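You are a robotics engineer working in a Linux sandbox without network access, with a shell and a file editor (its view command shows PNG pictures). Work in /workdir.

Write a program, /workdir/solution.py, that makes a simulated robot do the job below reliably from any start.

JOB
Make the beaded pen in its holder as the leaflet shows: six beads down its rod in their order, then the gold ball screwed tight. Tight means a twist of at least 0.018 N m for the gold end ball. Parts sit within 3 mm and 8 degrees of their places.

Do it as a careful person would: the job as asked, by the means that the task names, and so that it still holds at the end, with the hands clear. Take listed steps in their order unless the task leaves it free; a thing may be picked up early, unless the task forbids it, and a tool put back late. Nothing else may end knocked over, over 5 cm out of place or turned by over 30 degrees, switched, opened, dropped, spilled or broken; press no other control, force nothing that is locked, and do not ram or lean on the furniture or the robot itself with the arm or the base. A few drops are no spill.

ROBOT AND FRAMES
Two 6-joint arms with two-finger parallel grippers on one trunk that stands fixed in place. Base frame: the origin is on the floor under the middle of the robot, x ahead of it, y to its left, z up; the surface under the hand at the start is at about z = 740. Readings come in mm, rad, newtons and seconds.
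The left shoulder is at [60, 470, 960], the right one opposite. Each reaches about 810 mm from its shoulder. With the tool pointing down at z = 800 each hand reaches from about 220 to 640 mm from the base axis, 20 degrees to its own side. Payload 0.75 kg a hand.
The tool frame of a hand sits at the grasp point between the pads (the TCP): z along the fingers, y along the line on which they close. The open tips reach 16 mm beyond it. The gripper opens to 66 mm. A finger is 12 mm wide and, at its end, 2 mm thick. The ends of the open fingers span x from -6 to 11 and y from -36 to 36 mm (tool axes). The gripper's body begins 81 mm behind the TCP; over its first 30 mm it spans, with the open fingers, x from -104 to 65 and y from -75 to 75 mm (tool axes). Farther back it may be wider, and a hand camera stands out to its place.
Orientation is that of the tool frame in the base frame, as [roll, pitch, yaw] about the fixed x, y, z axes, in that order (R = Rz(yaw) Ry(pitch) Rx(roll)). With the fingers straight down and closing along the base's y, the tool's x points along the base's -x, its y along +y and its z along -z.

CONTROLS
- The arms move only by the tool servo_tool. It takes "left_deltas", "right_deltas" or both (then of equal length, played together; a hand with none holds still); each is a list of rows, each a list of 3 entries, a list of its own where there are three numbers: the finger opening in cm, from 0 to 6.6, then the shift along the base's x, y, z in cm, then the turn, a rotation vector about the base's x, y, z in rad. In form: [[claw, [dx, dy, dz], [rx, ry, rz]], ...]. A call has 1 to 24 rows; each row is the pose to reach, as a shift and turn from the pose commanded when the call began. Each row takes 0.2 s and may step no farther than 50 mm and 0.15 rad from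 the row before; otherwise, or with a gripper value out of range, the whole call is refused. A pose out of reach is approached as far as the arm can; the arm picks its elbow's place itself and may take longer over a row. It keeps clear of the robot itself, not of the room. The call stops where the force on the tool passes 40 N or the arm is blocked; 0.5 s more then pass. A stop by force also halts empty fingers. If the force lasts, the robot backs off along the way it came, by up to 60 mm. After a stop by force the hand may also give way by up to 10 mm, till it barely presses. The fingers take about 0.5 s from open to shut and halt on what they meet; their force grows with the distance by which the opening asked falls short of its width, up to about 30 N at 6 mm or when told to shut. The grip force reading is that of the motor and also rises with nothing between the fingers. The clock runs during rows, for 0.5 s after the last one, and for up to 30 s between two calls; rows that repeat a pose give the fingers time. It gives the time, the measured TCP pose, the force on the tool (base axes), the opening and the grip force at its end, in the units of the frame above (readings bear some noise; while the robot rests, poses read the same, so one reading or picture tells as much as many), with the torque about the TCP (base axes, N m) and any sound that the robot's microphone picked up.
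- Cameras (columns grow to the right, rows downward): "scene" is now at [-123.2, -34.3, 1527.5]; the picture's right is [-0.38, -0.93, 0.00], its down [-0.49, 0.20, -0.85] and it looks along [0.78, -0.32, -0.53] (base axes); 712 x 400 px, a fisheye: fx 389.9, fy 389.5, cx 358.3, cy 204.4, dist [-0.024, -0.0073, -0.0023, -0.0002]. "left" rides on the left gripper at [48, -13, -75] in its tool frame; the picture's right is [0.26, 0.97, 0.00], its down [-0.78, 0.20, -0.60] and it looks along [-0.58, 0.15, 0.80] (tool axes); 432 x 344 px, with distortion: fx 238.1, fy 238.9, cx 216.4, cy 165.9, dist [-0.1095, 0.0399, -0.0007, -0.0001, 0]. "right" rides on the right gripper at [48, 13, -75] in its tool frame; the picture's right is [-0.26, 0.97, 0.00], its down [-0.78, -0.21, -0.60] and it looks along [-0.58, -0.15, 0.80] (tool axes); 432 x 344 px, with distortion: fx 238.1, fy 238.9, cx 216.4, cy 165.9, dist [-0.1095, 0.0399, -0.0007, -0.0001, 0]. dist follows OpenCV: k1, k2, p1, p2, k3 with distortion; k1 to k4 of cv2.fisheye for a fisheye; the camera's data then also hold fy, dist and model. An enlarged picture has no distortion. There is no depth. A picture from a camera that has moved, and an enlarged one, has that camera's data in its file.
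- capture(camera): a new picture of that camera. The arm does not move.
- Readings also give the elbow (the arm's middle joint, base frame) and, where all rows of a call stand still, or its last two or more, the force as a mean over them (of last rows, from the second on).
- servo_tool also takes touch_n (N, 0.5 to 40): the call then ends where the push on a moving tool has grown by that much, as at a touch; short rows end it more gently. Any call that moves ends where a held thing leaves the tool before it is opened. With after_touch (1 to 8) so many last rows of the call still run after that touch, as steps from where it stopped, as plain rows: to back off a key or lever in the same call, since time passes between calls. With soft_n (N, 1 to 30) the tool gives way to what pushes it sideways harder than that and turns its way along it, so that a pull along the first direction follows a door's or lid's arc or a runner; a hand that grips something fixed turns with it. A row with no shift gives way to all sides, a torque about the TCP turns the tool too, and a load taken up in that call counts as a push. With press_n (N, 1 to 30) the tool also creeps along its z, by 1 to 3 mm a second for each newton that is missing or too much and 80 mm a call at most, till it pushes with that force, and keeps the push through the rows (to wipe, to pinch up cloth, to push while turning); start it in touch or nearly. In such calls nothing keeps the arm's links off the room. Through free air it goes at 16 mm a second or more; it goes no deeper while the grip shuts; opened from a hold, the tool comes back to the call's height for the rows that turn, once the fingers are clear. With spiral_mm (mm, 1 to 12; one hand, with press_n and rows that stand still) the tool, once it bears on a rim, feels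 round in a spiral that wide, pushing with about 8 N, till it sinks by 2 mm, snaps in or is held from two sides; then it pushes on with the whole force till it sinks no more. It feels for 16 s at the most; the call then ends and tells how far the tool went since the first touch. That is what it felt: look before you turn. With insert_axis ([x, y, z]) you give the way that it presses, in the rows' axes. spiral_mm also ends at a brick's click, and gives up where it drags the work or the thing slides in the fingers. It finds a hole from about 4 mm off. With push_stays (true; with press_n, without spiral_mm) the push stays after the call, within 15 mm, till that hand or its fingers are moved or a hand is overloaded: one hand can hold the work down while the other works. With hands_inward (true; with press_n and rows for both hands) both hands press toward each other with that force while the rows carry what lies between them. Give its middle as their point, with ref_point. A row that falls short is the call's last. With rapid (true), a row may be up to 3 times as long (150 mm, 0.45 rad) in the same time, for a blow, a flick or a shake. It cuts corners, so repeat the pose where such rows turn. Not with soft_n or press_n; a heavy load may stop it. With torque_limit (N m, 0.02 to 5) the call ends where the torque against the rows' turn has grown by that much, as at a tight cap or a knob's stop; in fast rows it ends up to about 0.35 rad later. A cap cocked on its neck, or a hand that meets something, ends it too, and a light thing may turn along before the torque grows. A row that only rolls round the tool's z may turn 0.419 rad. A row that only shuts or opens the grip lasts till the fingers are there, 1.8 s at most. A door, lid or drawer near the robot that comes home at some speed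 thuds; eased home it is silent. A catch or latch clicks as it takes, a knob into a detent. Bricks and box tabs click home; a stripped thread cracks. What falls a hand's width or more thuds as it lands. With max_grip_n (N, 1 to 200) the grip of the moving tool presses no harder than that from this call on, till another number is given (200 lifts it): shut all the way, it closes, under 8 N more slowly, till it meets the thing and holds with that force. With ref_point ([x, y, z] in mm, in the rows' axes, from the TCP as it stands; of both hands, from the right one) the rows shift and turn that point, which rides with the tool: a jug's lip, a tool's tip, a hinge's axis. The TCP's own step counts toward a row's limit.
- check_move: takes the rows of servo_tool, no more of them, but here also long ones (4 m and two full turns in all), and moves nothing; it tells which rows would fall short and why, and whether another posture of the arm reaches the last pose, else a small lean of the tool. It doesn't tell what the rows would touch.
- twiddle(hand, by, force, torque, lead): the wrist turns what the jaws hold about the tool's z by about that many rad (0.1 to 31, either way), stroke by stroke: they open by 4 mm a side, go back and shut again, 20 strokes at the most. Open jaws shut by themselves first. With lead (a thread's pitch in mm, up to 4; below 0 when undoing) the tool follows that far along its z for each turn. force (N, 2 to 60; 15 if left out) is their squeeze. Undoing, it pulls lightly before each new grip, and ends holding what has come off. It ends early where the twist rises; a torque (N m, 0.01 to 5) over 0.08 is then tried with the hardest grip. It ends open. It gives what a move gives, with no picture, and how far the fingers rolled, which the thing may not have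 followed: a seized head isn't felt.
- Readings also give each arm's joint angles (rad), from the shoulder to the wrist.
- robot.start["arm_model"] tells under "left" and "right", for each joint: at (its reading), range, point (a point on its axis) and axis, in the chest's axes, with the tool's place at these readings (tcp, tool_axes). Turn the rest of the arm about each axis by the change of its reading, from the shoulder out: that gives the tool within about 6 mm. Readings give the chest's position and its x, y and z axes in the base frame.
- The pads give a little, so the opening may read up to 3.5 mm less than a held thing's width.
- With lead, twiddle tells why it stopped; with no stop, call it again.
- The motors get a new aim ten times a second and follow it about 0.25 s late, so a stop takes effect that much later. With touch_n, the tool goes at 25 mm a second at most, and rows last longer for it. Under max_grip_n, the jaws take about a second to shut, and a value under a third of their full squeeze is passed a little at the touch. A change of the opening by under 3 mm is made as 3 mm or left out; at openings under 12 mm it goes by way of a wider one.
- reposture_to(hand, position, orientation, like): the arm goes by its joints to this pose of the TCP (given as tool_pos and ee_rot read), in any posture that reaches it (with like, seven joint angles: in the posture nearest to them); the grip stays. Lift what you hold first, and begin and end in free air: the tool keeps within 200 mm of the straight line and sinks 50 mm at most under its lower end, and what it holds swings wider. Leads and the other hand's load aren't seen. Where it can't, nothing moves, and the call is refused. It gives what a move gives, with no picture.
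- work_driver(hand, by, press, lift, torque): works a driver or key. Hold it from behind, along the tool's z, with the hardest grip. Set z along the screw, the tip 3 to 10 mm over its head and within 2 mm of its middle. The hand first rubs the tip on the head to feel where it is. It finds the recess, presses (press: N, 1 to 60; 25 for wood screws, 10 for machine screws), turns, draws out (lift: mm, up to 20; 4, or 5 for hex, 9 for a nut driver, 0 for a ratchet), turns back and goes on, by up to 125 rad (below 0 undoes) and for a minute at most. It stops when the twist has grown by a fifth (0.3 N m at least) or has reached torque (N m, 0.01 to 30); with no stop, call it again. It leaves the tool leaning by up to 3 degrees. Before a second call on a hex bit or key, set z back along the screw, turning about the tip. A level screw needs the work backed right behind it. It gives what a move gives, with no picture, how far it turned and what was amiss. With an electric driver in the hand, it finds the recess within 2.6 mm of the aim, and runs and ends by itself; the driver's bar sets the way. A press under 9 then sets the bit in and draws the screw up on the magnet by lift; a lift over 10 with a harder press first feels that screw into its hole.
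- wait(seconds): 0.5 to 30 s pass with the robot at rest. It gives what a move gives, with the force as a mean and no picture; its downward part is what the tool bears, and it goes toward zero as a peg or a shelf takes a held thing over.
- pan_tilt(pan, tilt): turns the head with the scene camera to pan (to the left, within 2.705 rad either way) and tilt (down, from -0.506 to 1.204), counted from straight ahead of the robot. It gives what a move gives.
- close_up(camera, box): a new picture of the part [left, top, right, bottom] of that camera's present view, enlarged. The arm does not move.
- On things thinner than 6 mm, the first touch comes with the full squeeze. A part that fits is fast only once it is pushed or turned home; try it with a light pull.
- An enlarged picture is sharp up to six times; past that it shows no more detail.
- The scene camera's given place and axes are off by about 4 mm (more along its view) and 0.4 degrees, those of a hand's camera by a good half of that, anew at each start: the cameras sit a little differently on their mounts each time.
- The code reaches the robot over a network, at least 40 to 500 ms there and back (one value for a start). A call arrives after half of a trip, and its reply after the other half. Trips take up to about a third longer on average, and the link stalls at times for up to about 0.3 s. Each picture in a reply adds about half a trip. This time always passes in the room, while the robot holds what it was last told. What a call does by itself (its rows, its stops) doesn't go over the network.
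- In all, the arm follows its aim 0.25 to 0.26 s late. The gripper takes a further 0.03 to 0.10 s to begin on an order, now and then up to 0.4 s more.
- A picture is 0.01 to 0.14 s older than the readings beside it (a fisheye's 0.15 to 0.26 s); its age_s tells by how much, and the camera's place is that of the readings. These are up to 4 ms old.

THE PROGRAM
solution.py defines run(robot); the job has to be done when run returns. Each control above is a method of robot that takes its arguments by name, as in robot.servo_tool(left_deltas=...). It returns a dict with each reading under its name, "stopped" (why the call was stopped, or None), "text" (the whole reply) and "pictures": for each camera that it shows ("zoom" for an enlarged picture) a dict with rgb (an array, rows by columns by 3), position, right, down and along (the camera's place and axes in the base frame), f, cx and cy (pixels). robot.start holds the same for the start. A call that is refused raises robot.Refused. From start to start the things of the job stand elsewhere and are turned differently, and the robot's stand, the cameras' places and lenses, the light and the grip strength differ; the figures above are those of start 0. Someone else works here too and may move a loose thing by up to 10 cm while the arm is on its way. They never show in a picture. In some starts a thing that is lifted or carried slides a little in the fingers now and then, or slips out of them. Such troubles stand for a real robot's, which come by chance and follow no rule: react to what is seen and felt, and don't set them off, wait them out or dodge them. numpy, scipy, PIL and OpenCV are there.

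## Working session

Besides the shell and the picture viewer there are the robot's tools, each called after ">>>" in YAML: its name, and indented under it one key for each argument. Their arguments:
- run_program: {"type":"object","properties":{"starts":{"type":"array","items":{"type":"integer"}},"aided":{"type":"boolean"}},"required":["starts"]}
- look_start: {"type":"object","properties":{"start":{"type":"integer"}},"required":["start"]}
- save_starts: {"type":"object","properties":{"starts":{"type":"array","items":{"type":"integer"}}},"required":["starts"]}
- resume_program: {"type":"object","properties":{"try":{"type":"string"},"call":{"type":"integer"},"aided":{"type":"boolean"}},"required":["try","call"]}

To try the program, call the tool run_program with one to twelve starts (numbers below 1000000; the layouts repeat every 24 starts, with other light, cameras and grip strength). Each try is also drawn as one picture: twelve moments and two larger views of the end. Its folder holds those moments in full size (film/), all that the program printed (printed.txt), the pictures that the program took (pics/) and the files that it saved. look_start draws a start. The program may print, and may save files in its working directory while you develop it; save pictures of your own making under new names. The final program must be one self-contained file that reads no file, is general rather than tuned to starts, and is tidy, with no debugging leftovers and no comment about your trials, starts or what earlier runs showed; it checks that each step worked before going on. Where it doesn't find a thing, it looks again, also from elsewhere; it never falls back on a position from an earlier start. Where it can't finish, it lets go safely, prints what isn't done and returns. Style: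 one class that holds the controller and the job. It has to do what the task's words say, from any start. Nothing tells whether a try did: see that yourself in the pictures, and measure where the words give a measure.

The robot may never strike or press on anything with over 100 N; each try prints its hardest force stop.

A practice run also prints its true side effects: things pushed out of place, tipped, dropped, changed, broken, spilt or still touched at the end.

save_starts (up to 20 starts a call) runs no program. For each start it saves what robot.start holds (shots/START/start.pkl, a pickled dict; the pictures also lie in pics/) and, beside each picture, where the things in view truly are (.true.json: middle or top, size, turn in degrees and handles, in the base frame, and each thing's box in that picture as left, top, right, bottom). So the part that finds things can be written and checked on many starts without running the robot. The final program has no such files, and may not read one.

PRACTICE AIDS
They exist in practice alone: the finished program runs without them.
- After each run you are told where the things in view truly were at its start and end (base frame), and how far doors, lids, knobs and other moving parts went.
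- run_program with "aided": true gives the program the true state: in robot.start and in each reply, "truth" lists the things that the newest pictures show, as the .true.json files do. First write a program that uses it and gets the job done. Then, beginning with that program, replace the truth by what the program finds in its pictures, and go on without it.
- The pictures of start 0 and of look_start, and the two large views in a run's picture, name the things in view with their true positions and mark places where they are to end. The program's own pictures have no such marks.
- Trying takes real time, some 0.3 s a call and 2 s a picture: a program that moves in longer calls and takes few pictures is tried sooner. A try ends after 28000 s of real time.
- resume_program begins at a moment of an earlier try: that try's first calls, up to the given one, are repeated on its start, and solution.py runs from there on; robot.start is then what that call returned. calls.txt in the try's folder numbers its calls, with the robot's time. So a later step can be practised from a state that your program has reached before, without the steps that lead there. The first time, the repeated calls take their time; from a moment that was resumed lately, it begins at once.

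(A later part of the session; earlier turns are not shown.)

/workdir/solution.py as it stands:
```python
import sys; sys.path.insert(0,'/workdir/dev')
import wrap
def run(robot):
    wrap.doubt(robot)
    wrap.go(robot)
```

```bash
cd /workdir && sed -n 330,720p dev/job.py
```

```text
    kernel = np.zeros((2 * k + 1, 2 * k + 1, values.shape[1]), np.float32)
    x, y = np.round(points + k).astype(int).T
    np.add.at(kernel, (y, x), values)
    return cv2.GaussianBlur(kernel, (0, 0), 0.9)


def match(field, points, normals, weights):
    """For each place in the picture, how well its edges run along an outline laid there."""
    nx, ny = normals.T
    kernel = stencil(points, (weights * np.array([nx * nx - ny * ny, 2 * nx * ny])).T)
    return sum(cv2.filter2D(field[i], -1, kernel[..., i]) for i in (0, 1))


def pixels(view):
    return np.dstack(np.meshgrid(*[np.arange(2 * view["cx"] + 1)] * 2))


def within(view, radius):
    return np.linalg.norm(pixels(view) - view["cx"], axis=2) <= radius


def outline(pic, corners, count):
    """Evenly spaced points on the silhouette of a convex body, and their outward normals in the picture."""
    u = project(pic, corners)
    hull = cv2.convexHull(u.astype(np.float32), returnPoints=False)[:, 0]
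    hull = np.append(hull, hull[0])
    step = np.diff(u[hull], axis=0) + 1e-9
    run = np.concatenate([[0], np.cumsum(np.linalg.norm(step, axis=1))])
    marks = (np.arange(count) + 0.5) / count * run[-1]
    k = np.searchsorted(run, marks) - 1
    t = ((marks - run[k]) / np.diff(run)[k])[:, None]
    return corners[hull[k]] * (1 - t) + corners[hull[k + 1]] * t, unit(step[k])[:, ::-1] * [1, -1]


def edges(pic, u, normals, reach, colour=None):
    """Offsets in pixels and merits of the three best colour steps along each normal, with the colour on its inside."""
    s = np.arange(-reach - 14, reach + 14, 0.5)
    beside = np.linspace(-2.4, 2.4, 5)[:, None, None] * (normals[:, ::-1] * [1, -1])[:, None, None]
    tone = sample(pic["tone"], u[:, None, None] + s[:, None] * normals[:, None, None] + beside).mean(1)
    fine, coarse = (gaussian_filter1d(2 * np.sqrt(tone), width, axis=1, order=1) for width in (1.6, 6))
    step = np.maximum(((fine - 0.8 * coarse) * fine).sum(2), 0) / (np.linalg.norm(fine, axis=2) + 1e-9)
    peak = (step >= np.roll(step, 1, 1)) & (step > np.roll(step, -1, 1)) & (np.abs(s) <= reach)
    merit = peak * step**2 / (step**2 + 0.009**2)
    if colour:
        like = likeness(tone, colour)
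        merit *= 0.82 + 0.18 * (np.roll(like, 16, 1) - np.roll(like, -6, 1))
    i, k = np.arange(len(u))[:, None], np.clip(np.argsort(-merit, 1)[:, :3], 1, len(s) - 2)
    a, b, c = step[i, k - 1], step[i, k], step[i, k + 1]
    return s[k] + 0.25 * (a - c) / np.minimum(a - 2 * b + c, -1e-9) * peak[i, k], merit[i, k]


def visible(pic, u):
    return sample(pic["clear"], u, cv2.BORDER_CONSTANT) > 0.99


def leverage(pic, points, normals, pivot):
    """Pixels by which each outline point moves along its normal, per mm of shift and per rad of turn."""
    d = points - pic["position"]
    depth = (d @ pic["along"])[:, None]
    n = normals[:, :1] * pic["right"] + normals[:, 1:] * pic["down"]
    per_mm = (n - (n * d).sum(1, keepdims=True) / depth * pic["along"]) * pic["f"] / depth
    return np.c_[per_mm, np.cross(points - pivot, per_mm)]


def consensus(J, offsets, merits, width, stiffness, rest, draws=1):
    """The x, drawn toward rest, for which most rows of J x come within width of one of their offsets.

    It is sought from x = 0 and from random draws of the offsets. Also gives the merit that each row attains.
    """
    weights = merits * (np.random.default_rng(0).random((draws, *merits.shape)) < 0.15)
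    weights[0] = merits * np.exp(-0.5 * (offsets / (3 * width)) ** 2)
    for ease in (2.5, 1.6, 1.2, 1, 1):
        A = (J.T * weights.sum(2)[:, None]) @ J + np.diag(stiffness)
        x = np.linalg.solve(A, ((weights * offsets).sum(2) @ J + stiffness * rest)[..., None])[..., 0]
        weights = merits * np.exp(-0.5 * ((offsets - (x @ J.T)[..., None]) / (ease * width)) ** 2)
    best = (weights.max(2).sum(1) - 0.5 * (x - rest) ** 2 @ stiffness / width**2).argmax()
    return x[best], weights[best].max(1)


def mouth(part, centre, axis, radius=MOUTH_RADIUS):
    """Points on the rim of the hole at the end to which the axis points."""
    t = np.arange(24)[:, None] * np.pi / 12
    a = unit(np.cross(axis, [0.3, 0.9, 0.1]))[..., None, :]
    axis = axis[..., None, :]
    return centre + axis * part.half + radius * (a * np.cos(t) + np.cross(axis, a) * np.sin(t))


def candidates(pic, part, centre, span, R=None, depth=0.2, least=0.1):
    """The likeliest places of a part within span of the line of sight to centre, the best first.

    Its distance may differ by the share depth. Without its axes R the part is sought as a ball.
    """
    scale = 2.5
    view = facing(pic, centre, scale, span + 16)
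    field, like = grain(view, 0.008), likeness(view["tone"], part) * view["clear"]
    points, normals = CIRCLE * part.size * scale, CIRCLE
    if R is not None:
        points, normals = outline(view, centre + part.vertices @ R.T, 90)
        points = project(view, points) - view["cx"]
    area, found = within(view, span * scale), []
    for zoom in np.exp(np.linspace(-depth, depth, 2 * int(np.ceil(depth / 0.05)) + 1)):
        k = int(np.abs(points).max() * zoom)
        inside = np.zeros((2 * k + 1,) * 2, np.float32)
        cv2.fillConvexPoly(inside, np.int32(np.round(0.8 * zoom * points + k)), 1)
        merit = match(field, points * zoom, normals, 1 / 90) * cv2.filter2D(like, -1, inside / inside.sum()) * area
        _, top, _, u = cv2.minMaxLoc(merit)
        found.append((top, view["position"] + ray(view, u) * view["f"] / scale / zoom))
    return [place for top, place in sorted(found, key=lambda f: -f[0]) if top > least]


def fit(pic, part, centre, R, freedom=0.3):
    """Moves the part's model until its silhouette and the rim of its hole lie on the picture's edges.

    score and hole tell which share of the two lies on an edge; freedom is how far R may be wrong.
    """
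    scale = pic["f"] / ((centre - pic["position"]) @ pic["along"])
    first = centre, R
    for reach, draws in ((1.6, 60), (1.0, 60), (0.4, 1)):
        points, normals = outline(pic, centre + part.vertices @ R.T, 72)
        steps = edges(pic, project(pic, points), normals, max(reach * scale, 2), part)
        toward = R[:, 2] @ unit(pic["position"] - centre)
        if toward < -0.3 or toward > 0.3 and part is not PARTS[BALL]:
            rim, rim_normals = outline(pic, mouth(part, centre, R[:, 2] * np.sign(toward)), 24)
            steps = np.concatenate([steps, edges(pic, project(pic, rim), rim_normals, max(reach * scale / 2, 2))], 1)
            points, normals = np.r_[points, rim], np.r_[normals, rim_normals]
        stiffness, rest = 0.5 / np.repeat([15, freedom], 3) ** 2, np.r_[first[0] - centre, rotvec(first[1] @ R.T)]
        x, good = consensus(leverage(pic, points, normals, centre), *steps, 0.2 + 0.05 * (1 + reach) * scale,
                            stiffness, rest, draws)
        centre, R = centre + x[:3], Rotation.from_rotvec(x[3:]).as_matrix() @ R
    seen = visible(pic, project(pic, points[:72]))
    seen = seen / max(seen.sum(), 30)
    colour = likeness(sample(pic["tone"], project(pic, centre + 0.7 * (points[:72] - centre))), part) @ seen
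    score = (0.7 * good[:72] @ seen + 0.3 * good[:72].mean()) * min(colour / 0.33, 1)
    return Record(centre=centre, R=R, axis=R[:, 2], score=score, hole=good[72:].sum() / 24)


def hole_direction(pic, part, centre):
    """The direction from the part's middle in which the rim of a hole shows best."""
    k = np.arange(5000) + 0.5
    z = 1 - k / 2500
    axes = np.c_[np.sqrt(1 - z * z) * np.cos(k * 2.39996), np.sqrt(1 - z * z) * np.sin(k * 2.39996), z]
    axes = axes[axes @ unit(pic["position"] - centre) > 0.3]
    light = np.log(pic["tone"].mean(2))
    rings = [project(pic, mouth(part, centre, axes, MOUTH_RADIUS + more)) for more in (-0.4, 0.4, 1.0)]
    inner, outer, beyond = (sample(light, ring) for ring in rings)
    contrast = np.sqrt(np.abs(inner - outer) + 0.01) - np.sqrt(np.abs(beyond - outer) + 0.01)
    return axes[(contrast * visible(pic, rings[2])).mean(1).argmax()]


def track(pic, part, centre, R, span, freedom=0.3):
    """The pose of a part that should lie within span of centre, turned about as R; None if it doesn't show."""
    starts = candidates(pic, part, centre, span, R, depth=span / np.linalg.norm(centre - pic["position"]))
    fits = [fit(pic, part, start, R, freedom=freedom) for start in (centre, *starts[:2])]
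    best = max(fits, key=lambda f: f.score + f.hole)
    return best if best.score > 0.35 and np.linalg.norm(best.centre - centre) < span + 3 else None


def round_about(direction):
    return unit(np.c_[CIRCLE[::15], np.full(6, 3)]) @ frame(direction).T


def recognise(pic, part, centre, span, axis=UP):
    """The pose of a part within span of centre, whichever way it is turned; None if it doesn't show."""
    starts = candidates(pic, part, centre, span, frame(axis))[:3] + candidates(pic, part, centre, span)[:2]
    if not starts:
        return None
    spins = [turn("z", a) for a in ((0, 0.26, 0.52) if part.sides == 8 else (0,))]

    def merit(f):
        """A hole that shows counts for a pose; a bead's hole that should show and doesn't counts against it."""
        due = np.interp(abs(f.axis @ unit(pic["position"] - f.centre)), (0.3, 0.5), (0, part is not PARTS[BALL]))
        return f.score + max(f.hole - 0.3, due * (f.hole - 0.3)) + 0.1 * (f.axis @ axis > 0.96)

    def best_fit(middles, axes, *rivals):
        fits = [fit(pic, part, m, frame(a) @ spin) for m, a, spin in product(middles, axes, spins)]
        return max([*rivals, *fits], key=merit)

    best = best_fit(starts, [axis])
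    if best.score < 0.55 or best.hole < 0.5:
        middle = best.centre if best.score > 0.4 else starts[0]
        for guess in (-hole_direction(pic, part, middle), *round_about(axis), *np.c_[CIRCLE[::8], np.zeros(12)]):
            best = best_fit([middle, *candidates(pic, part, middle, 6, frame(guess))[:1]], [guess], best)
        best = best_fit([best.centre], round_about(best.axis), best)
    return best if best.score > 0.35 else None


def last_bead(pic, centre, span):
    """The middle of the bead that tops the full stack, or None if it doesn't show within span of centre."""
    seen = track(pic, PARTS[LAST_BEAD], centre, np.eye(3), span, freedom=0.05)
    return seen.centre if seen else None


def rod_merit(view, r, length, slant):
    """For each place, how much it looks like the round, glinting top of a grey bar that hangs from it at this slant."""
    field, light = grain(view, 0.014), cv2.GaussianBlur(np.log(view["tone"].min(2)), (0, 0), 0.15 * r)
    ring = np.zeros((2 * int(r) + 1,) * 2, np.uint8)
    glint = light - cv2.dilate(light, cv2.circle(ring, (int(r),) * 2, int(0.75 * r), 1))
    glint = np.clip(cv2.dilate(glint * view["clear"], np.ones((7, 7))) / 0.15, 0, 1)
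    cap = np.array([(np.cos(a), -np.sin(a)) for a in np.linspace(0.3, np.pi - 0.3, 15)])
    top = match(field, cap * r, cap, 0.7 / 15) + 0.8 * glint
    shaft, beyond = np.arange(0, length), np.arange(-4.5 * r, -1.3 * r)
    weights = np.r_[np.full(len(shaft), 1 / len(shaft)), np.full(len(beyond), -0.5 / len(beyond))]
    grey, merits = likeness(view["tone"], STEEL), []
    for down, right in ((np.array([np.sin(a), np.cos(a)]), np.array([np.cos(a), -np.sin(a)])) for a in slant):
        line, normals = np.r_[shaft, beyond][:, None] * down, np.tile(right, (len(weights), 1))
        sides = [match(field, line + s * r * right, normals, weights) for s in (-1, 1)]
        body = cv2.filter2D(grey, -1, stencil(line[:len(shaft)], weights[:len(shaft), None]))
        merits.append(np.minimum(*sides) + 0.3 * sum(sides) + 0.5 * body + top)
    return np.max(merits, 0), slant[np.argmax(merits, 0)]


def sight_rod(pic, tip, axis, bare, span):
    """The rod's bare end within span of tip, or None if it doesn't show.

    Gives the line of sight to the middle of its round top and the normal of the plane through camera and rod.
    """
    scale, r = 5.0, 5.0 * ROD_RADIUS
    length = scale * min(bare - 2.5, 40) * np.sin(angle(axis, unit(tip - pic["position"])))
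    view = facing(pic, tip - ROD_RADIUS * axis, scale, span + 15, axis)
    merits, slants = rod_merit(view, r, min(length, 70), np.linspace(-0.2, 0.2, 9))
    _, merit, _, (column, row) = cv2.minMaxLoc(merits * within(view, span * scale))
    top, slant = view["position"] + ray(view, (column, row)) * view["f"] / scale, slants[row, column]
    view = facing(pic, top, scale, length / scale + 4, -view["down"])
    u = np.array([view["cx"], view["cy"]], float)
    for reach, run in ((0.7, min(length, 90)), (0.6, length), (0.4, length)):
        down, right = np.array([np.sin(slant), np.cos(slant)]), np.array([np.cos(slant), -np.sin(slant)])
        t = np.arange(0, run, 2.0)
        middle, normals = u + t[:, None] * down, np.tile(right, (len(t), 1))
        sides = [edges(view, middle + s * r * right, s * normals, reach * scale) for s in (-1, 1)]
        (a, b), merits = np.stack(sides, 1)[..., :1]
        merits = np.sqrt(merits.prod(0)) * visible(view, middle)[:, None] / (1 + ((a + b) / 2.5) ** 4)
        x, _ = consensus(np.c_[np.ones(len(t)), t], (b - a) / 2, merits, 0.18 * reach * scale, np.array([0.01, 100]), 0)
        u, slant = u + x[0] * right, slant + x[1]
    sight = ray(view, u)
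    normal = unit(np.cross(sight, ray(view, u + 50 * np.array([np.sin(slant), np.cos(slant)]))))
    sighting = Record(origin=pic["position"], sight=sight, normal=normal, length=length / scale, merit=merit)
    return sighting if merit > 1.7 else None


def locate_rod(sightings, tip, axis, doubt):
    """The tip and direction of the rod that fit the sightings, given a guess that is doubt mm unsure."""
    rows, wanted = list(np.eye(3) / doubt), list((tip - ROD_RADIUS * axis) / doubt)
    spread = (np.eye(3) - np.outer(axis, axis)) / 0.06**2
    for s in sightings:
        for direction, error in ((s.normal, 0.2), (np.cross(s.normal, s.sight), 0.6)):
            rows.append(direction / error)
            wanted.append(direction @ s.origin / error)
        spread += np.outer(s.normal, s.normal) * (s.length / 0.2) ** 2
    middle = np.linalg.lstsq(np.array(rows), np.array(wanted), rcond=None)[0]
    found = np.linalg.eigh(spread)[1][:, 0]
    found *= np.sign(found @ axis)
    return middle + ROD_RADIUS * found, found, np.abs(np.array(rows) @ middle - wanted)[3:].max()


def finger_correction(pics, openings):
    """Shift and turn that lay the finger models on their silhouettes, and the share of points that then fit."""
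    shift, R = np.zeros(3), np.eye(3)
    for reach in (6, 4, 2.5, 1.5, 1, 0.6, 0.6):
        J, off, weights = [], [], []
        for (pic, opening), side in product(zip(pics, openings), (-1, 1)):
            corners = (finger_corners(side, opening, 40) - GRIP_POINT) @ R.T + GRIP_POINT + shift
            points, normals = outline(pic, corners, 150)
            near = points[:, 2] - shift[2] > -10
            points, normals, scale = points[near], normals[near], pic["f"] / 100
            u, s = project(pic, points), np.arange(-reach * scale, reach * scale, 0.25)
            light = sample(pic["tone"].mean(2), u[:, None] + s[:, None] * normals[:, None])
            rise = gaussian_filter1d(light, 4, order=1)
            J.append(leverage(pic, points, normals, GRIP_POINT + shift) / scale)
            off.append(s[rise.argmax(1)] / scale)
            weights.append((rise.max(1) > 0.007) * visible(pic, u))
        x, good = consensus(np.concatenate(J), np.concatenate(off)[:, None], np.concatenate(weights)[:, None],
                            reach / 4, np.repeat([0.002, 150 * reach**4], 3), np.r_[-shift, -rotvec(R)])
        shift, R = shift + x[:3], Rotation.from_rotvec(x[3:]).as_matrix() @ R
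    return shift, R, good.mean()


def from_above(pics, z, colour):
    """A map of a colour over the table at height z, and the place of each of its 2 mm cells."""
    x, y = np.meshgrid(np.arange(250, 780, 2.0), np.arange(-480, 560, 2.0))
    places = np.dstack([x, y, np.full_like(x, z)])
    like, count = np.zeros(x.shape, np.float32), np.full(x.shape, 1e-3, np.float32)
    for pic in pics:
        u = project(pic, places)
        clear = sample(pic["clear"], u, cv2.BORDER_CONSTANT)
        like += clear * sample(likeness(pic["tone"], colour), u)
        count += clear
    return np.minimum(like / count / 0.6, 1), places


def rectangles(pics, z, colour, size, count):
    """Middle and yaw of up to count rectangles of that colour and size that lie at height z."""
    like, places = from_above(pics, z, colour)
    k = int(np.hypot(*size) / 4) + 8
    x, y = np.meshgrid(*[np.arange(-k, k + 1) * 2.0] * 2)
    yaws, merits = np.radians(np.arange(-90, 90, 2)), []
    for yaw in yaws:
        out = np.maximum(np.abs(x * np.cos(yaw) + y * np.sin(yaw)) - size[0] / 2,
                         np.abs(y * np.cos(yaw) - x * np.sin(yaw)) - size[1] / 2)
        inside, border = (out < 0) * (1 + 3 * (out > -8)), (out > 0) & (out < 8)
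        merits.append(cv2.filter2D(like, -1, np.float32(inside / inside.sum() - border / border.sum())))
    merit, best = np.max(merits, 0), np.argmax(merits, 0)
    found = []
    for _ in range(count):
        _, top, _, (column, row) = cv2.minMaxLoc(merit)
        if top > 0.55:
            found.append(Record(middle=places[row, column], yaw=yaws[best[row, column]], merit=top))
        merit[np.linalg.norm(places - places[row, column], axis=2) < min(size)] = 0
    return found


def scatter(pic, centre, span):
    """Places round the centre where a bead or the ball may lie, each as a line of sight with its merit."""
    scale = 1.3
    view = facing(pic, centre, scale, span)
    field, sights = grain(view, 0.008), ray(view, pixels(view))
    radii = 7 * 1.06 ** np.arange(20)
    rings = np.array([match(field, CIRCLE * r, CIRCLE, 1 / 90) for r in radii])
    rings = np.maximum(rings, np.maximum(np.roll(rings, 1, 0), np.roll(rings, -1, 0)))
    places = at_height(view["position"], sights, BOARD_TOP)
    on_table = (places[..., 0] > 250) & (places[..., 0] < 730) & (sights[..., 2] < 0)
    pixels_per_mm = view["f"] / np.linalg.norm(places - view["position"], axis=2)
    found = []
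    for name, part in {**PARTS, **SPARES}.items():
        index = np.clip(np.round(np.log(part.size * pixels_per_mm / 7) / np.log(1.06)), 1, 18).astype(int)
        like = cv2.blur(likeness(view["tone"], part) * view["clear"], (int(1.3 * scale * part.size),) * 2)
        merit = np.take_along_axis(rings, index[None], 0)[0] * like * on_table
        peaks = np.argwhere((merit > 0.25) & (merit == cv2.dilate(merit, np.ones((21, 21)))))
        found += [Record(merit=merit[i, j], name=name, origin=view["position"], sight=sights[i, j]) for i, j in peaks]
    return found


# ---------------------------------------------------------------- the robot and its job

class PenMaker:
    """Works with one arm at a time. A step that fails raises RuntimeError; the job then looks again and retries."""

    def __init__(self, robot):
        self.robot, self.reading = robot, robot.start
        self.troubles = RuntimeError, ValueError, cv2.error, robot.Refused
        self.views = dict(robot.start["pictures"])
        self.arms = {}
        for hand in SIDE:
            self.arm = self.arms[hand] = Record(hand=hand, opening=66.0, parked=False, synced=False, rod=None,
                                                sag=JOINT_SAG, drag=JOINT_DRAG, way=np.zeros(6), skew=np.eye(3),
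                                                held=None)
            self.arm.given = self.pose()[1].T @ camera_axes(self.views[hand])
            self.arm.mount = CAMERA_POINT[hand], self.arm.given
        self.pen, self.boards, self.items, self.blocks = None, [], {}, []
        self.done, self.misses, self.tried, self.heights, self.brought = [], [], [], [], None

    # Moving

    def joints(self):
        return np.delete(self.reading[self.arm.hand + "_joint angles"], 2)

    def pose(self):
        """The tool's place and axes. The skew is what the readings are known to miss of the hand's true lean."""
        R = Rotation.from_euler("xyz", self.reading[self.arm.hand + "_ee_rot"]).as_matrix()
        return np.array(self.reading[self.arm.hand + "_tool_pos"]), self.arm.skew @ R

    def where(self, point):
        p, R = self.pose()
        return p + R @ point

    def solve(self, point, place, R):
        """Joint angles that bring a point of the tool to the place, with the tool's axes as R."""
        q = inverse(self.arm.hand, place - R @ point, self.arm.skew.T @ R, slack=1)
        if q is None:
            raise RuntimeError("a pose is out of reach")
        return q

    def play(self, steps, **options):
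        """Runs the arm through pairs of joint aims and opening, one pair a row."""
        arm = self.arm
        arm.parked = False
        for first in range(0, len(steps), 24):
            p0, R0, _ = forward(arm.hand, arm.aim)
            rows = []
            for aim, opening in steps[first:first + 24]:
                p, R, _ = forward(arm.hand, aim)
                rows.append([opening / 10, ((p - p0) / 10).tolist(), rotvec(R @ R0.T).tolist()])
            self.reading = self.robot.servo_tool(**{arm.hand + "_deltas": rows}, **options)
            arm.aim, arm.opening = aim, opening
            if self.reading["stopped"] or any("out of reach" in key for key in self.reading):
                arm.aim, arm.synced = self.joints() - arm.sag, False
                raise RuntimeError(f"the {arm.hand} arm stopped short: {self.reading['stopped']}")

    def paced(self, aims, pace):
        """Steps of at most pace mm that lead through the joint aims."""
        aims = [self.arm.aim, *aims]
        qs = np.concatenate([np.linspace(a, b, 20) for a, b in zip(aims, aims[1:])])
```

```bash
cd /workdir && sed -n 720,1030p dev/job.py
```

```text
        qs = np.concatenate([np.linspace(a, b, 20) for a, b in zip(aims, aims[1:])])
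        poses = [forward(self.arm.hand, q) for q in qs]
        cost = [max(np.linalg.norm(b[0] - a[0]) / pace, np.linalg.norm(rotvec(b[1] @ a[1].T)) / 0.135, 1e-9)
                for a, b in zip(poses, poses[1:])]
        run = np.concatenate([[0], np.cumsum(cost)])
        marks = np.linspace(0, run[-1], int(run[-1]) + 2)[1:]
        return [(np.array([np.interp(mark, run, joint) for joint in qs.T]), self.arm.opening) for mark in marks]

    def move(self, goal, pace=15, free=True):
        """Takes the joints to the goal, allowing for sag and drag; a move through free air refines both."""
        arm, start = self.arm, self.joints()
        way = np.sign(goal - start) * (np.abs(goal - start) > 0.0012)
        steps = self.paced([np.where(way, q - arm.sag + way * arm.drag, arm.aim) for q in (start, goal)], pace)
        self.play(steps + steps[-1:])
        if free:
            beyond, far = (self.joints() - goal) * np.abs(way), np.abs(goal - start).max() > 0.25
            turned_back = (way != arm.way) & (not far)
            arm.sag = arm.sag + beyond * np.where(turned_back | far, 0.35, 0.55)
            arm.drag = np.clip(arm.drag - 0.25 * turned_back * way * beyond, 0.4 * JOINT_DRAG, 2 * JOINT_DRAG)
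        arm.way = np.where(way, way, arm.way)

    def reach(self, point, place, R, sideways=2.0, upward=2.5):
        """Brings a point of the tool to the place. Each move scatters a little, so it may take several."""
        for _ in range(6):
            self.move(self.solve(point, place, R))
            off = self.where(point) - place
            if np.linalg.norm(off[:2]) < sideways and abs(off[2]) < upward:
                return
            if angle(self.pose()[1][:, 2], R[:, 2]) < 0.012:
                R = self.pose()[1]

    def lower(self, point, top, R, depths):
        """Lowers a point of the tool to one depth below top after the other, till it bears on something."""
        for depth in depths:
            self.move(self.solve(point, top - depth * UP, R), pace=5, free=False)
            if depth - (top - self.where(point))[2] > 5:
                return

    def rolling(self, to, opening, start=None):
        """Steps that turn nothing but the wrist roll."""
        start = self.arm.aim[5] if start is None else start
        rolls = np.linspace(start, to, int(abs(to - start) / 0.4) + 2)[1:]
        return [(np.append(self.arm.aim[:5], roll), opening) for roll in rolls]

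    def set_fingers(self, opening, **options):
        self.play([(self.arm.aim, opening)], **options)

    def let_go(self):
        """Stops pressing, and then opens."""
        arm = self.arm
        self.play(self.paced([self.joints() - arm.sag], 15))
        self.set_fingers(2 * arm.held.part.radius + 14 if arm.held else 30)
        arm.held = None

    def holds(self):
        return self.arm.held is not None and self.reading[self.arm.hand + "_opening"] > 5

    def room(self, hand, q, opening):
        """The least distance of the whole hand from anything on the table."""
        p, R, _ = forward(hand, q)
        return gap(placed(np.vstack([finger_spheres(opening), body_spheres(hand)]), p, R), self.blocks)

    def route(self, start, goal):
        """Joint angles that lead from above the start to above the goal, clear of everything.

        A held part keeps as low as is safe, so that it won't bounce far if it slips.
        """
        hand = self.arm.hand
        for height in range(980, 1101, 30):
            high = np.linspace(raised(hand, start, height), raised(hand, goal, height), 15)
            if min(self.room(hand, q, 66) for q in high) > 30:
                break
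        if not self.arm.held:
            return high
        lanes = np.linspace(np.linspace(levelled(hand, start, 850), levelled(hand, goal, 850), 15), high, 7)
        lowest = [next((k for k in range(6) if self.room(hand, lanes[k, i], 30) > 45), 6) for i in range(15)]
        return lanes[maximum_filter1d(lowest, 3), range(15)]

    def travel(self, goal, opening=None):
        """Goes straight up, across, and straight down to the goal."""
        arm = self.arm
        steps = self.paced(self.route(self.joints(), goal) - arm.sag, 24 if arm.held else 42)
        self.play(steps[:-1] + [(steps[-1][0], arm.opening if opening is None else opening)])
        self.move(goal, pace=36)

    def park(self):
        """Takes the arm out of the scene camera's view, and makes sure that its aim is known."""
        arm = self.arm
        if not arm.parked and self.blocks:
            self.travel(PARKED)
        if not arm.synced:
            p, R, _ = forward(arm.hand, PARKED)
            self.reading = self.robot.reposture_to(hand=arm.hand, position=p.tolist(),
                                                   orientation=Rotation.from_matrix(R).as_euler("xyz").tolist(),
                                                   like=np.insert(PARKED, 2, 0).tolist())
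            arm.aim, arm.sag, arm.drag, arm.synced = PARKED, JOINT_SAG, JOINT_DRAG, True
        arm.parked, arm.skew = True, np.eye(3)

    def use(self, hand):
        if hand != self.arm.hand:
            self.park()
            self.arm = self.arms[hand]

    # Looking

    def zoom(self, camera, view, centre, radius):
        height, width = view["rgb"].shape[:2]
        half = min(radius * view["f"] / np.linalg.norm(centre - view["position"]), height / 2)
        u = np.clip(project(view, centre), half, [width - half, height - half])
        return self.robot.close_up(camera=camera, box=np.r_[u - half, u + half].tolist())["pictures"]["zoom"]

    def overlook(self, centre, radius):
        return develop(self.zoom("scene", self.views["scene"], np.asarray(centre, float), radius))

    def look(self, centre, radius):
        """An enlarged picture from the working hand, with the tool's pose at that moment."""
        arm = self.arm
        pic = self.zoom(arm.hand, mounted(self.views[arm.hand], arm.mount, *self.pose()), centre, radius)
        R = Rotation.from_matrix(camera_axes(pic) @ arm.given.T).as_matrix()
        p, R = pic["position"] - R @ CAMERA_POINT[arm.hand], arm.skew @ R
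        fingers = [p + finger_corners(side, self.reading[arm.hand + "_opening"], 60) @ R.T for side in (-1, 1)]
        return develop(dict(mounted(pic, arm.mount, p, R), tool=(p, R)), fingers)

    def calibrate(self):
        """Finds how the hand's camera truly sits, from the silhouettes of the fingers."""
        arm = self.arm
        for pitch in (0, 0.35, -0.35):
            self.move(PARKED + np.eye(6)[4] * pitch, pace=40)
            pics, openings = [], []
            for opening in (36, 16):
                self.set_fingers(opening)
                pic = self.look(self.where([3, 0, 5]), 32)
                pics.append(develop(mounted(pic, arm.mount, np.zeros(3), np.eye(3))))
                openings.append(self.reading[arm.hand + "_opening"])
            shift, R, share = finger_correction(pics, openings)
            if share > 0.6:
                arm.mount = (arm.mount[0] - shift - GRIP_POINT) @ R + GRIP_POINT, R.T @ arm.mount[1]
                return
        raise RuntimeError(f"the {arm.hand} camera doesn't show the fingers clearly")

    def find_pen(self):
        for pan, tilt in ((0.03, 0.85), (0.25, 0.75), (-0.2, 0.95)):
            self.reading = self.robot.pan_tilt(pan=pan, tilt=tilt)
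            self.views["scene"] = self.robot.capture(camera="scene")["pictures"]["scene"]
            holders = rectangles([self.overlook(centre, 290) for centre in TILES], TABLE + 5, HOLDER, PLATE_SIZE, 1)
            if holders:
                self.pen = holders[0]
                return
        raise RuntimeError("the pen's holder is nowhere to be seen")

    def on_pen(self, height):
        return np.append(self.pen.middle[:2], height)

    def surroundings(self):
        """Zones to keep out of: the robot's own base plate, the leaflet at the back and the boxes on both sides."""
        x, y, _ = self.pen.middle
        return [block((0, 0), 830, (380, 1300)), block((860, y), 1005, (300, 700)),
                *[block((x + 80, y + side * 560), 800, (260, 330)) for side in (-1, 1)]]

    def survey(self):
        """Maps the boards and the loose parts."""
        self.park()
        tiles = [self.overlook(centre, 290) for centre in TILES]
        self.boards = rectangles(tiles, BOARD_TOP, WOOD, BOARD_SIZE, 2)
        self.items = self.identify([spot for pic, centre in zip(tiles, TILES) for spot in scatter(pic, centre, 290)])
        pen = self.pen.middle
        self.blocks = [block(pen, TABLE, radius=2000), block(pen, TABLE + 5, PLATE_SIZE, self.pen.yaw),
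                       block(pen, HOLDER_TOP, radius=20), block(pen, ROD_TOP + 14, radius=12), *self.surroundings()]
        for board in self.boards:
            self.blocks.append(block(board.middle, BOARD_TOP, BOARD_SIZE, board.yaw))
            self.blocks += [block(peg, PEG_TOP, radius=5) for peg in pegs(board)]
        self.blocks += [block(item.place, item.place[2] + item.part.half + 1, radius=item.part.radius)
                        for item in self.items.values()]

    def identify(self, spots):
        """The likeliest place of each part that is still loose, from lines of sight to things that resemble one."""
        kept, items = [], {}
        for spot in sorted(spots, key=lambda s: -s.merit):
            spot.part = {**PARTS, **SPARES}[spot.name]
            spot.place, spot.axis = resting_place(spot, self.boards), UP
            if all(np.linalg.norm(across(spot.place - other.place, spot.sight)) > 12 for other in kept):
                kept.append(spot)
        pen = [self.on_pen(z) for z in range(HOLDER_TOP, COLLAR_TOP + int(stack_height(self.done)) + 5, 4)]
        for spot in kept:
            spot.merit *= 0.4 ** any(np.linalg.norm(across(p - spot.origin, spot.sight)) < 11 for p in pen)
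            spot.merit *= 0.35 ** (gap(np.array([[*spot.place, 0]]), self.surroundings()) < 0)  # print, most likely
            spot.merit *= 0.5 ** sum(np.linalg.norm(spot.place - miss) < 15 for miss in self.misses)
        for spot in sorted(kept, key=lambda s: -s.merit):
            if spot.merit > 0.16 and spot.name not in self.done:
                items.setdefault(spot.name, spot)
        return items

    def search(self, name):
        """Where a loose part lies. While the scene camera leaves doubt, the hands' cameras look over the table."""
        found = [self.items[name]] if name in self.items else []
        for hand, distance, waist in product(SIDE, (620, 400), (0.9, 0.55, 0.2)):
            if any(item.merit > 0.36 for item in found):
                break
            self.use(hand)
            self.arm.skew, heading = self.rod(hand)[1], SIDE[hand] * waist
            centre = np.append(SHOULDER[hand][:2], TABLE) + turn("z", heading)[:, 0] * distance
            R = leaning(heading, -0.3)
            self.travel(self.solve(GRIP_POINT, centre + R @ [220, 0, -194], R), opening=66)
            found += filter(None, [self.identify(scatter(self.look(centre, 190), centre, 190)).get(name)])
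        if not found:
            raise RuntimeError(f"the {name} is nowhere to be seen")
        return max(found, key=lambda item: item.merit)

    def is_on(self, name):
        """Whether the scene camera shows the part that was last brought to the rod in its place on the stack."""
        if self.brought != name:
            return False
        seat = self.on_pen(COLLAR_TOP + stack_height(self.done) + PARTS[name].half + 2 * (name == BALL))
        return bool(candidates(self.overlook(seat, 60), PARTS[name], seat, 7, np.eye(3), depth=0.01, least=0.2))

    # Picking up and setting down

    def rod(self, hand):
        """The rod's end and the hand's skew there, as that arm last measured them."""
        return self.arms[hand].rod or (self.on_pen(ROD_TOP), np.eye(3))

    def over_rod(self, hand, axis, skewed=True):
        """Tool axes that hold a part's axis upright at the rod, and the elbow's bend there (0 if it can't be done).

        An arm with a straighter elbow moves less exactly.
        """
        tip, skew = self.rod(hand)
        lean = np.arctan2(-axis[0], -axis[2])
        R = leaning(bearing(tip - SHOULDER[hand]), lean)
        R = swing(R @ axis, UP) @ R
        q = inverse(hand, tip + 20 * UP - R @ GRIP_POINT, skew.T @ R if skewed else R, slack=0.3)
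        return R, q[2] if q is not None and 0.2 < lean < 0.95 and abs(axis[1]) < 0.3 else 0

    def plan_grasp(self, item):
        """The hand, tool axes and opening that have the most room round the part and suit what comes next."""
        part, plans = item.part, []
        foot = item.place[2] - part.half
        others = [b for b in self.blocks if b[-1] > foot + 1 and np.hypot(*(b[:2] - item.place[:2])) > 9]
        upright = abs(item.axis[2]) > 0.94
        headings = np.arange(48) * np.pi / 24 + bearing(item.axis)
        tilts = np.radians((22, 27, 32, 37, 42, 47) if upright else (-36, -28, -15, 0, 15, 28, 36, 42, 47))
        for hand, heading, tilt in product(SIDE, headings, tilts):
            R = leaning(heading, tilt)
            p, axis = item.place - R @ GRIP_POINT, pointing_back(part, R.T @ item.axis)
            q, high = inverse(hand, p, R, slack=0.3), inverse(hand, p + HOVER * unit(UP - R[:, 2]), R)
            lean, clear = np.arctan2(-axis[0], -axis[2]), gap(placed(body_spheres(hand), p, R), self.blocks)
            if q is None or high is None or abs(q[5] - high[5]) > 1 or clear < -5:
                continue
            merit = np.interp(self.over_rod(hand, axis, skewed=False)[1], (0.68, 0.8, 1.05), (0, 6, 8))
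            merit += np.interp(q[2], (0.47, 0.53, 0.75, 1), (-10, -3, 5, 7))
            merit -= 4 * sum(hand == old.hand and angle(R[:, 2], old.R[:, 2]) < 0.3 for old in self.tried)
            merit -= 20 * max(lean - MOST_TILT, LEAST_TILT - lean, 0) * (abs(axis[1]) < 0.9) + 8 * (tilt > MOST_TILT)
            merit -= np.interp(abs(axis[1]), (0, 0.25, 0.35, 0.92, 1), (0, 4, 45, 45, 30))  # a grip askew or end to end
            merit -= 5 * abs(tilt - 0.56) * upright + 1.2 * abs(q[3]) + 0.5 * abs(q[5]) + 4 * max(0.6 - q[4], 0)
            merit -= 0.5 * max(18 - clear, 0) + 50 * (clear < 0)
            view = np.linspace([*item.place, part.size], [*(p + R @ CAMERA_POINT[hand]), 0], 12)[1:]
            merit += 0.8 * min(gap(view, others), 0)  # something hides the part from the camera
            merit -= 0.3 * max(28 - min(self.room(hand, x, 40) for x in (high, raised(hand, high, 940))), 0)
            for margin in (7, 5, 3.5):
                opening = 2 * (part.radius + margin)
                free = min(gap(placed(finger_spheres(opening), p, R), others), 7)
                plans.append(Record(hand=hand, R=R, opening=opening,
                                    merit=merit + free + 2 * min(free - 2, 0) + 0.6 * margin))
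        if not plans:
            self.misses.append(item.place)
            raise RuntimeError(f"the {item.name} is out of reach")
        return max(plans, key=lambda plan: plan.merit)

    def hover(self, part, place, axis, R, opening):
        """Travels to a place above the part and finds it from there; None if it isn't there."""
        self.travel(self.solve(GRIP_POINT, place + HOVER * unit(UP - R[:, 2]), R), opening)
        for span in (28, 50):
            seen = recognise(self.look(place, span + 16), part, place, span, axis)
            if seen:
                return seen
        return None

    def follow(self, part, seen, span):
        """Finds the part again, within span of where it was seen."""
        seen = track(self.look(seen.centre, 18 + span), part, seen.centre, seen.R, span)
        if seen is None:
            raise RuntimeError("the part is no longer where it was seen")
        return seen

    def close_in(self, part, seen, point, R):
        """Brings a point of the tool to the part's middle in stages, looking after each; gives the part's pose."""
        for _ in range(5):
            off = (seen.centre - self.where(point)) @ self.pose()[1]
            if np.all(np.abs(off) < (1.6, 1.8, 2)):
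                break
            rise = 18 if np.linalg.norm(off) > 30 else 0
            self.reach(point, seen.centre + rise * UP, R, 1.3 + rise / 8, 1.5 + rise / 6)
            seen = self.follow(part, seen, 5 + rise / 4)
        return seen

    def inspect(self, pic):
        """Updates how the held part sits in the fingers."""
        held, (p, R) = self.arm.held, pic["tool"]
        seen = None
        if self.reading[self.arm.hand + "_opening"] > 2 * held.part.half - 5:
            seen = track(pic, held.part, p + R @ held.centre, R @ held.R, 5)
            if seen is None or seen.score < 0.5 or seen.hole < 0.4 and held.part is not PARTS[BALL]:
                anew = recognise(pic, held.part, p + R @ held.centre, 10, R @ held.axis)
                if not seen or anew and (anew.score > seen.score + 0.15 or anew.hole > max(seen.hole + 0.2, 0.6)):
                    seen = anew
        if seen is None:
            raise RuntimeError("the part isn't in the fingers")
        held.centre, held.R = R.T @ (seen.centre - p), R.T @ seen.R
        held.axis = pointing_back(held.part, held.R[:, 2])
        held.entry = held.centre - held.part.half * held.axis
```

```bash
cd /workdir && sed -n 1030,1320p dev/job.py
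```

```text
    def pick(self, name):
        """Lifts a part. The grasp is planned anew if the part lies otherwise than it seemed from afar."""
        item = self.search(name)
        part = item.part
        for _ in range(4):
            plan = self.plan_grasp(item)
            self.tried.append(plan)
            self.use(plan.hand)
            seen = self.hover(part, item.place, item.axis, plan.R, plan.opening)
            if seen is None:
                self.misses.append(item.place)
                raise RuntimeError(f"the {name} isn't where it seemed to be")
            axis = seen.axis if part is PARTS[BALL] or seen.axis @ item.axis > 0 else -seen.axis
            off = across(seen.centre - item.place, UP)
            if angle(axis, item.axis) > 0.33:
                item.axis = axis
            elif np.linalg.norm(off) > 28:
                item.place = item.place + off
            else:
                break
        height = -(part.vertices @ frame(item.axis)[2]).min() + 6 * (item.place[2] - part.half > BOARD_TOP + 1)
        tips = (finger_corners(1, 0, 0) * [1, 0, 1] - GRIP_POINT) @ plan.R[2]
        seen = self.close_in(part, seen, GRIP_POINT - plan.R[2] * max(2 - height - tips.min(), 0), plan.R)
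        self.set_fingers(0, max_grip_n=20)
        p, R = self.pose()
        centre = R.T @ (seen.centre - p) * [1, 0, 1]
        self.arm.held = Record(part=part, centre=centre, R=R.T @ seen.R, axis=R.T @ seen.axis)
        for rise in (10, 40):
            self.move(self.solve(np.zeros(3), p + rise * UP, R), pace=rise / 2)
        self.inspect(self.look(self.where(GRIP_POINT), 24))
        self.tried = []

    def set_down(self):
        """Stands the held part on a free place that both hands can reach, as upright as the hand can hold it.

        A part that will still lie is laid with its top toward an arm, which can then raise it further.
        """
        hand, held, plans = self.arm.hand, self.arm.held, []
        tilt = np.clip(np.arctan2(-held.axis[0], -held.axis[2]), LEAST_TILT, MOST_TILT)
        for x, y, heading in product(range(330, 500, 25), range(-200, 201, 25), np.arange(12) * np.pi / 6):
            place, R = np.array([x, y, TABLE + held.part.half]), leaning(heading, tilt)
            q, high = (inverse(hand, place + rise * UP - R @ held.centre, R) for rise in (0, 35))
            if q is None or high is None or abs(q[5] - high[5]) > 1:
                continue
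            free = gap(np.array([[x, y, TABLE + 2, 0]]), self.blocks[1:])
            clear = gap(placed(body_spheres(hand), place - R @ held.centre, R), self.blocks[1:])
            merit = min(free, 65) + min(clear, 30) + 5 * min(clear - 15, 0) - 0.12 * abs(y - 0.6 * self.pen.middle[1])
            merit += 30 * max(across(R @ held.axis, UP) @ unit(shoulder - place) for shoulder in SHOULDER.values())
            merit -= 8 * abs(q[3]) + 40 * max(0.6 - q[4], 0)
            plans.append(Record(merit=merit, high=high, place=place, R=R))
        if not plans:
            raise RuntimeError("there is no place to set the part down")
        self.arm.skew = np.eye(3)
        plan = max(plans, key=lambda plan: plan.merit)
        self.travel(plan.high)
        self.lower(held.centre, plan.place + 35 * UP, plan.R, range(10, 70, 4))
        self.let_go()

    # Threading and screwing

    def bare(self):
        return ROD_TOP - COLLAR_TOP - stack_height(self.done)

    def find_rod(self, tip, span):
        """Sights the rod's end from two turns of the wrist; the rod's lean shows the hand's skew."""
        arm, sightings = self.arm, []
        roll = arm.aim[5]
        for by in (-0.8, 0.8, -0.4, 0.4, 0):
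            self.play(self.rolling(roll + by, arm.opening))
            pic = self.look(tip - min(self.bare() / 2, 15) * UP, span + 22)
            sightings += filter(None, [sight_rod(pic, tip, UP, self.bare(), span)])
            for pair in combinations(sightings, 2):
                found, axis, misfit = locate_rod(pair, tip, UP, span)
                if misfit < 2.5 and np.linalg.norm(found - tip) < 1.5 * span:
                    self.play(self.rolling(roll, arm.opening))
                    level, p = swing(axis, UP) if self.bare() > 20 else np.eye(3), pic["tool"][0]
                    arm.skew = level @ arm.skew
                    arm.rod = p + level @ (found - p), arm.skew
                    return arm.rod[0]
        raise RuntimeError("the rod's end doesn't show")

    def find_stub(self, tip, span):
        """The rod's end above the full stack, where too little of the rod itself shows."""
        bead = last_bead(self.look(tip - STUB * UP, span + 16), tip - STUB * UP, span)
        if bead is None:
            raise RuntimeError("the last bead doesn't show on the rod")
        return bead + STUB * UP

    def learn_rod(self):
        """Finds where the rod is for this arm, if it is within its reach."""
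        for lean, least_bend in ((0.52, 0.9), (0.63, 0.9), (0.74, 0.9), (0.8, 0.6)):
            R, bend = self.over_rod(self.arm.hand, -turn("y", lean)[:, 2])
            if bend > least_bend:
                tip = self.on_pen(ROD_TOP)
                self.travel(self.solve(GRIP_POINT, tip + 40 * UP, R), opening=40)
                self.find_rod(tip, 32)
                return

    def threading_axes(self):
        """Tool axes that hold the held part upright at the rod, or None if this hand can't."""
        R, bend = self.over_rod(self.arm.hand, self.arm.held.axis)
        return R if bend > 0.6 else None

    def align(self, tip):
        """Brings the held part's hole just above the rod's end, which must stay in view; gives that end."""
        held = self.arm.held
        for more in (0, 2, 4):
            R = self.threading_axes()
            if R is None:
                raise RuntimeError("the part has turned in the fingers")
            below = R @ unit(across(-held.axis, unit(held.centre - self.arm.mount[0])))
            clear = ((held.part.vertices @ held.R.T @ R.T @ below).max() + 4) / -below[2] - held.part.half + more
            self.reach(held.entry, tip + clear * UP, R, 1.5, 2)
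            pic = self.look(tip + 8 * UP, 27)
            self.inspect(pic)
            if held.part is PARTS[BALL]:
                tip = self.find_stub(tip, 6)
            elif sighting := sight_rod(pic, tip, UP, self.bare(), 4):
                tip = locate_rod([sighting], tip, UP, 3)[0]
            else:
                continue
            if angle(R @ held.axis, UP) < 0.06:
                break
        return tip, R

    def is_seated(self, pic, sideways, upward):
        """Whether the last bead is right below the held ball, within these bounds."""
        seat = pic["tool"][0] + pic["tool"][1] @ self.arm.held.centre - SEATED * UP
        bead = last_bead(pic, seat, 6)
        return bead is not None and np.linalg.norm((seat - bead)[:2]) < sideways and (seat - bead)[2] < upward

    def is_caught(self, tip):
        """Whether the rod is inside the held part: a bead has sunk past its end, the ball sits square on the stack."""
        held = self.arm.held
        pic = self.look(self.where(held.entry), 30)
        self.inspect(pic)
        if held.part is PARTS[BALL]:
            return self.is_seated(pic, 1.8, 1.2)
        went = self.where(held.centre) - held.part.half * UP - tip
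        return np.linalg.norm(went[:2]) < 4.5 and went[2] < -8

    def withdraw(self):
        """Lifts the held part off the rod. A ball that brings the pen along is on after all, and is put back."""
        held, R = self.arm.held, self.pose()[1]
        top = np.append(self.where(held.entry)[:2], self.rod(self.arm.hand)[0][2] + 20)
        self.reach(held.entry, top, R, 4, 4)
        if held.part is PARTS[BALL] and self.is_seated(self.look(top, 30), 6, 5):
            self.lower(held.entry, top, R, (20, 24, 28))
            self.let_go()

    def thread(self):
        """Lowers the held part on to the rod, and lets go once the rod is inside it."""
        arm, held = self.arm, self.arm.held
        tip, arm.skew = self.rod(arm.hand)
        self.travel(self.solve(held.entry, tip + (20 if arm.rod else 32) * UP, self.threading_axes()))
        find, depths = self.find_rod, np.linspace(3, min(self.bare() - 5, 30), 4)
        if held.part is PARTS[BALL]:
            find, depths = self.find_stub, (2, 6)
        for ahead in (0, 0, 0, 1.7, -1.7, 0):
            tip, R = self.align(find(tip, 12 if arm.rod else 35))
            top = tip + ahead * unit(across(R[:, 2], UP))
            self.reach(held.entry, top + 4 * UP, R, 0.9, 2.5)
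            self.lower(held.entry, top, R, depths)
            if self.is_caught(tip):
                self.let_go()
            else:
                self.withdraw()
            if not arm.held:
                return
        raise RuntimeError("the part won't go on the rod")

    def put_on(self, name):
        """Takes the part to the rod; if it can't be threaded as it was picked up, it is first set down better."""
        for _ in range(5):
            self.survey()
            if self.is_on(name):
                return
            self.pick(name)
            if self.threading_axes() is None:
                self.set_down()
            else:
                self.brought = name
                self.thread()
        raise RuntimeError(f"the {name} doesn't get on to the rod")

    def stroke(self, by, back):
        """Takes the ball, turns it with the wrist roll alone, lets it go and rolls back."""
        arm = self.arm
        self.set_fingers(0, max_grip_n=TURNING_GRIP)
        if self.reading[arm.hand + "_opening"] < 12:
            raise RuntimeError("the fingers have missed the ball")
        self.play(self.rolling(arm.aim[5] + SIDE[arm.hand] * by, 0))
        self.set_fingers(26)
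        self.play(self.rolling(arm.aim[5] - SIDE[arm.hand] * back, 26))

    def is_tight(self, stroke):
        """Whether the ball is down on the last bead, and some 10 rad of strokes haven't got it any lower."""
        recent = 5 + round(10 / stroke)
        earlier, lately = np.median(self.heights[-recent:][:5]), np.median(self.heights[-5:])
        return len(self.heights) >= recent and earlier - 0.2 < lately < SCREWED + 1.5

    def tighten(self):
        """Turns the ball stroke by stroke, till the fingers only slip round it.

        The hand stands as upright as its reach allows; the more it leans, the shorter its strokes must be.
        """
        ball, plans = PARTS[BALL], list(product(np.arange(0.21, 0.8, 0.02), SIDE))
        tilt, hand = max(plans, key=lambda plan: min(self.over_rod(plan[1], -turn("y", plan[0])[:, 2])[1], 0.78))
        self.use(hand)
        tip, self.arm.skew = self.rod(hand)
        R = leaning(bearing(tip - SHOULDER[hand]), tilt)
        seen = self.hover(ball, tip + 4 * UP, UP, R, 26)
        if seen is None:
            raise RuntimeError("the ball isn't on the rod")
        start, half = 0, min(0.25 / np.sin(tilt), 0.65)
        for _ in range(round(45 / half)):
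            seen = self.close_in(ball, seen, SPIN_POINT, R @ turn("z", start))
            self.stroke(half - start, 2 * half)
            start, seen = -half, self.follow(ball, seen, 5)
            bead = self.find_stub(seen.centre - 3 * UP, 6) - STUB * UP
            self.heights.append(np.linalg.norm(seen.centre - bead))
            if self.is_tight(2 * half):
                return
        raise RuntimeError("the ball doesn't come tight")

    def fit(self, name):
        self.put_on(name)
        if name == BALL:
            self.tighten()

    # The job

    def persist(self, step, *args):
        """Runs a step; after each failure the hand is emptied and taken away, and the step is tried again."""
        for tries_left in range(7, -1, -1):
            try:
                return step(*args)
            except self.troubles as trouble:
                print("Setback:", trouble)
                self.clear_hand()
                if not tries_left:
                    raise RuntimeError(trouble) from None

    def clear_hand(self):
        """Sets down whatever the hand still holds and parks it."""
        arm = self.arm
        for _ in range(4):
            try:
                if self.holds() and np.linalg.norm(self.where(GRIP_POINT) - self.rod(arm.hand)[0]) < 45:
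                    self.withdraw()
                if self.holds():
                    self.set_down()
                elif arm.opening < 20:
                    self.let_go()
                return self.park()
            except self.troubles as trouble:
                print("Setback:", trouble)
                self.blocks.append(block(self.pose()[0], TABLE + 20, radius=20))
        raise RuntimeError(f"the {arm.hand} hand can't be cleared")

    def prepare(self):
        for self.arm in self.arms.values():
            self.park()
            self.calibrate()
            self.arm.parked = True
        self.find_pen()
        self.survey()
        for hand in SIDE:
            self.use(hand)
            self.persist(self.learn_rod)

    def make(self):
        try:
            self.prepare()
            for name in PARTS:
                self.persist(self.fit, name)
                self.done.append(name)
            self.park()
            print("The pen is finished.")
        except self.troubles as trouble:
            print(f"Not done ({trouble}). Still to be fitted:", ", ".join(list(PARTS)[len(self.done):]))


def run(robot):
    PenMaker(robot).make()
```

```bash
cd /workdir && cp dev/job.py solution.py && cp dev/job.py /tmp/job_034.py && python3 -c "
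import ast,sys
src=open('solution.py').read(); ast.parse(src)
import re
print([w for w in ('open(','truth','pickle','import os','np.save','imwrite') if w in src])
"
```

```text
[]
```

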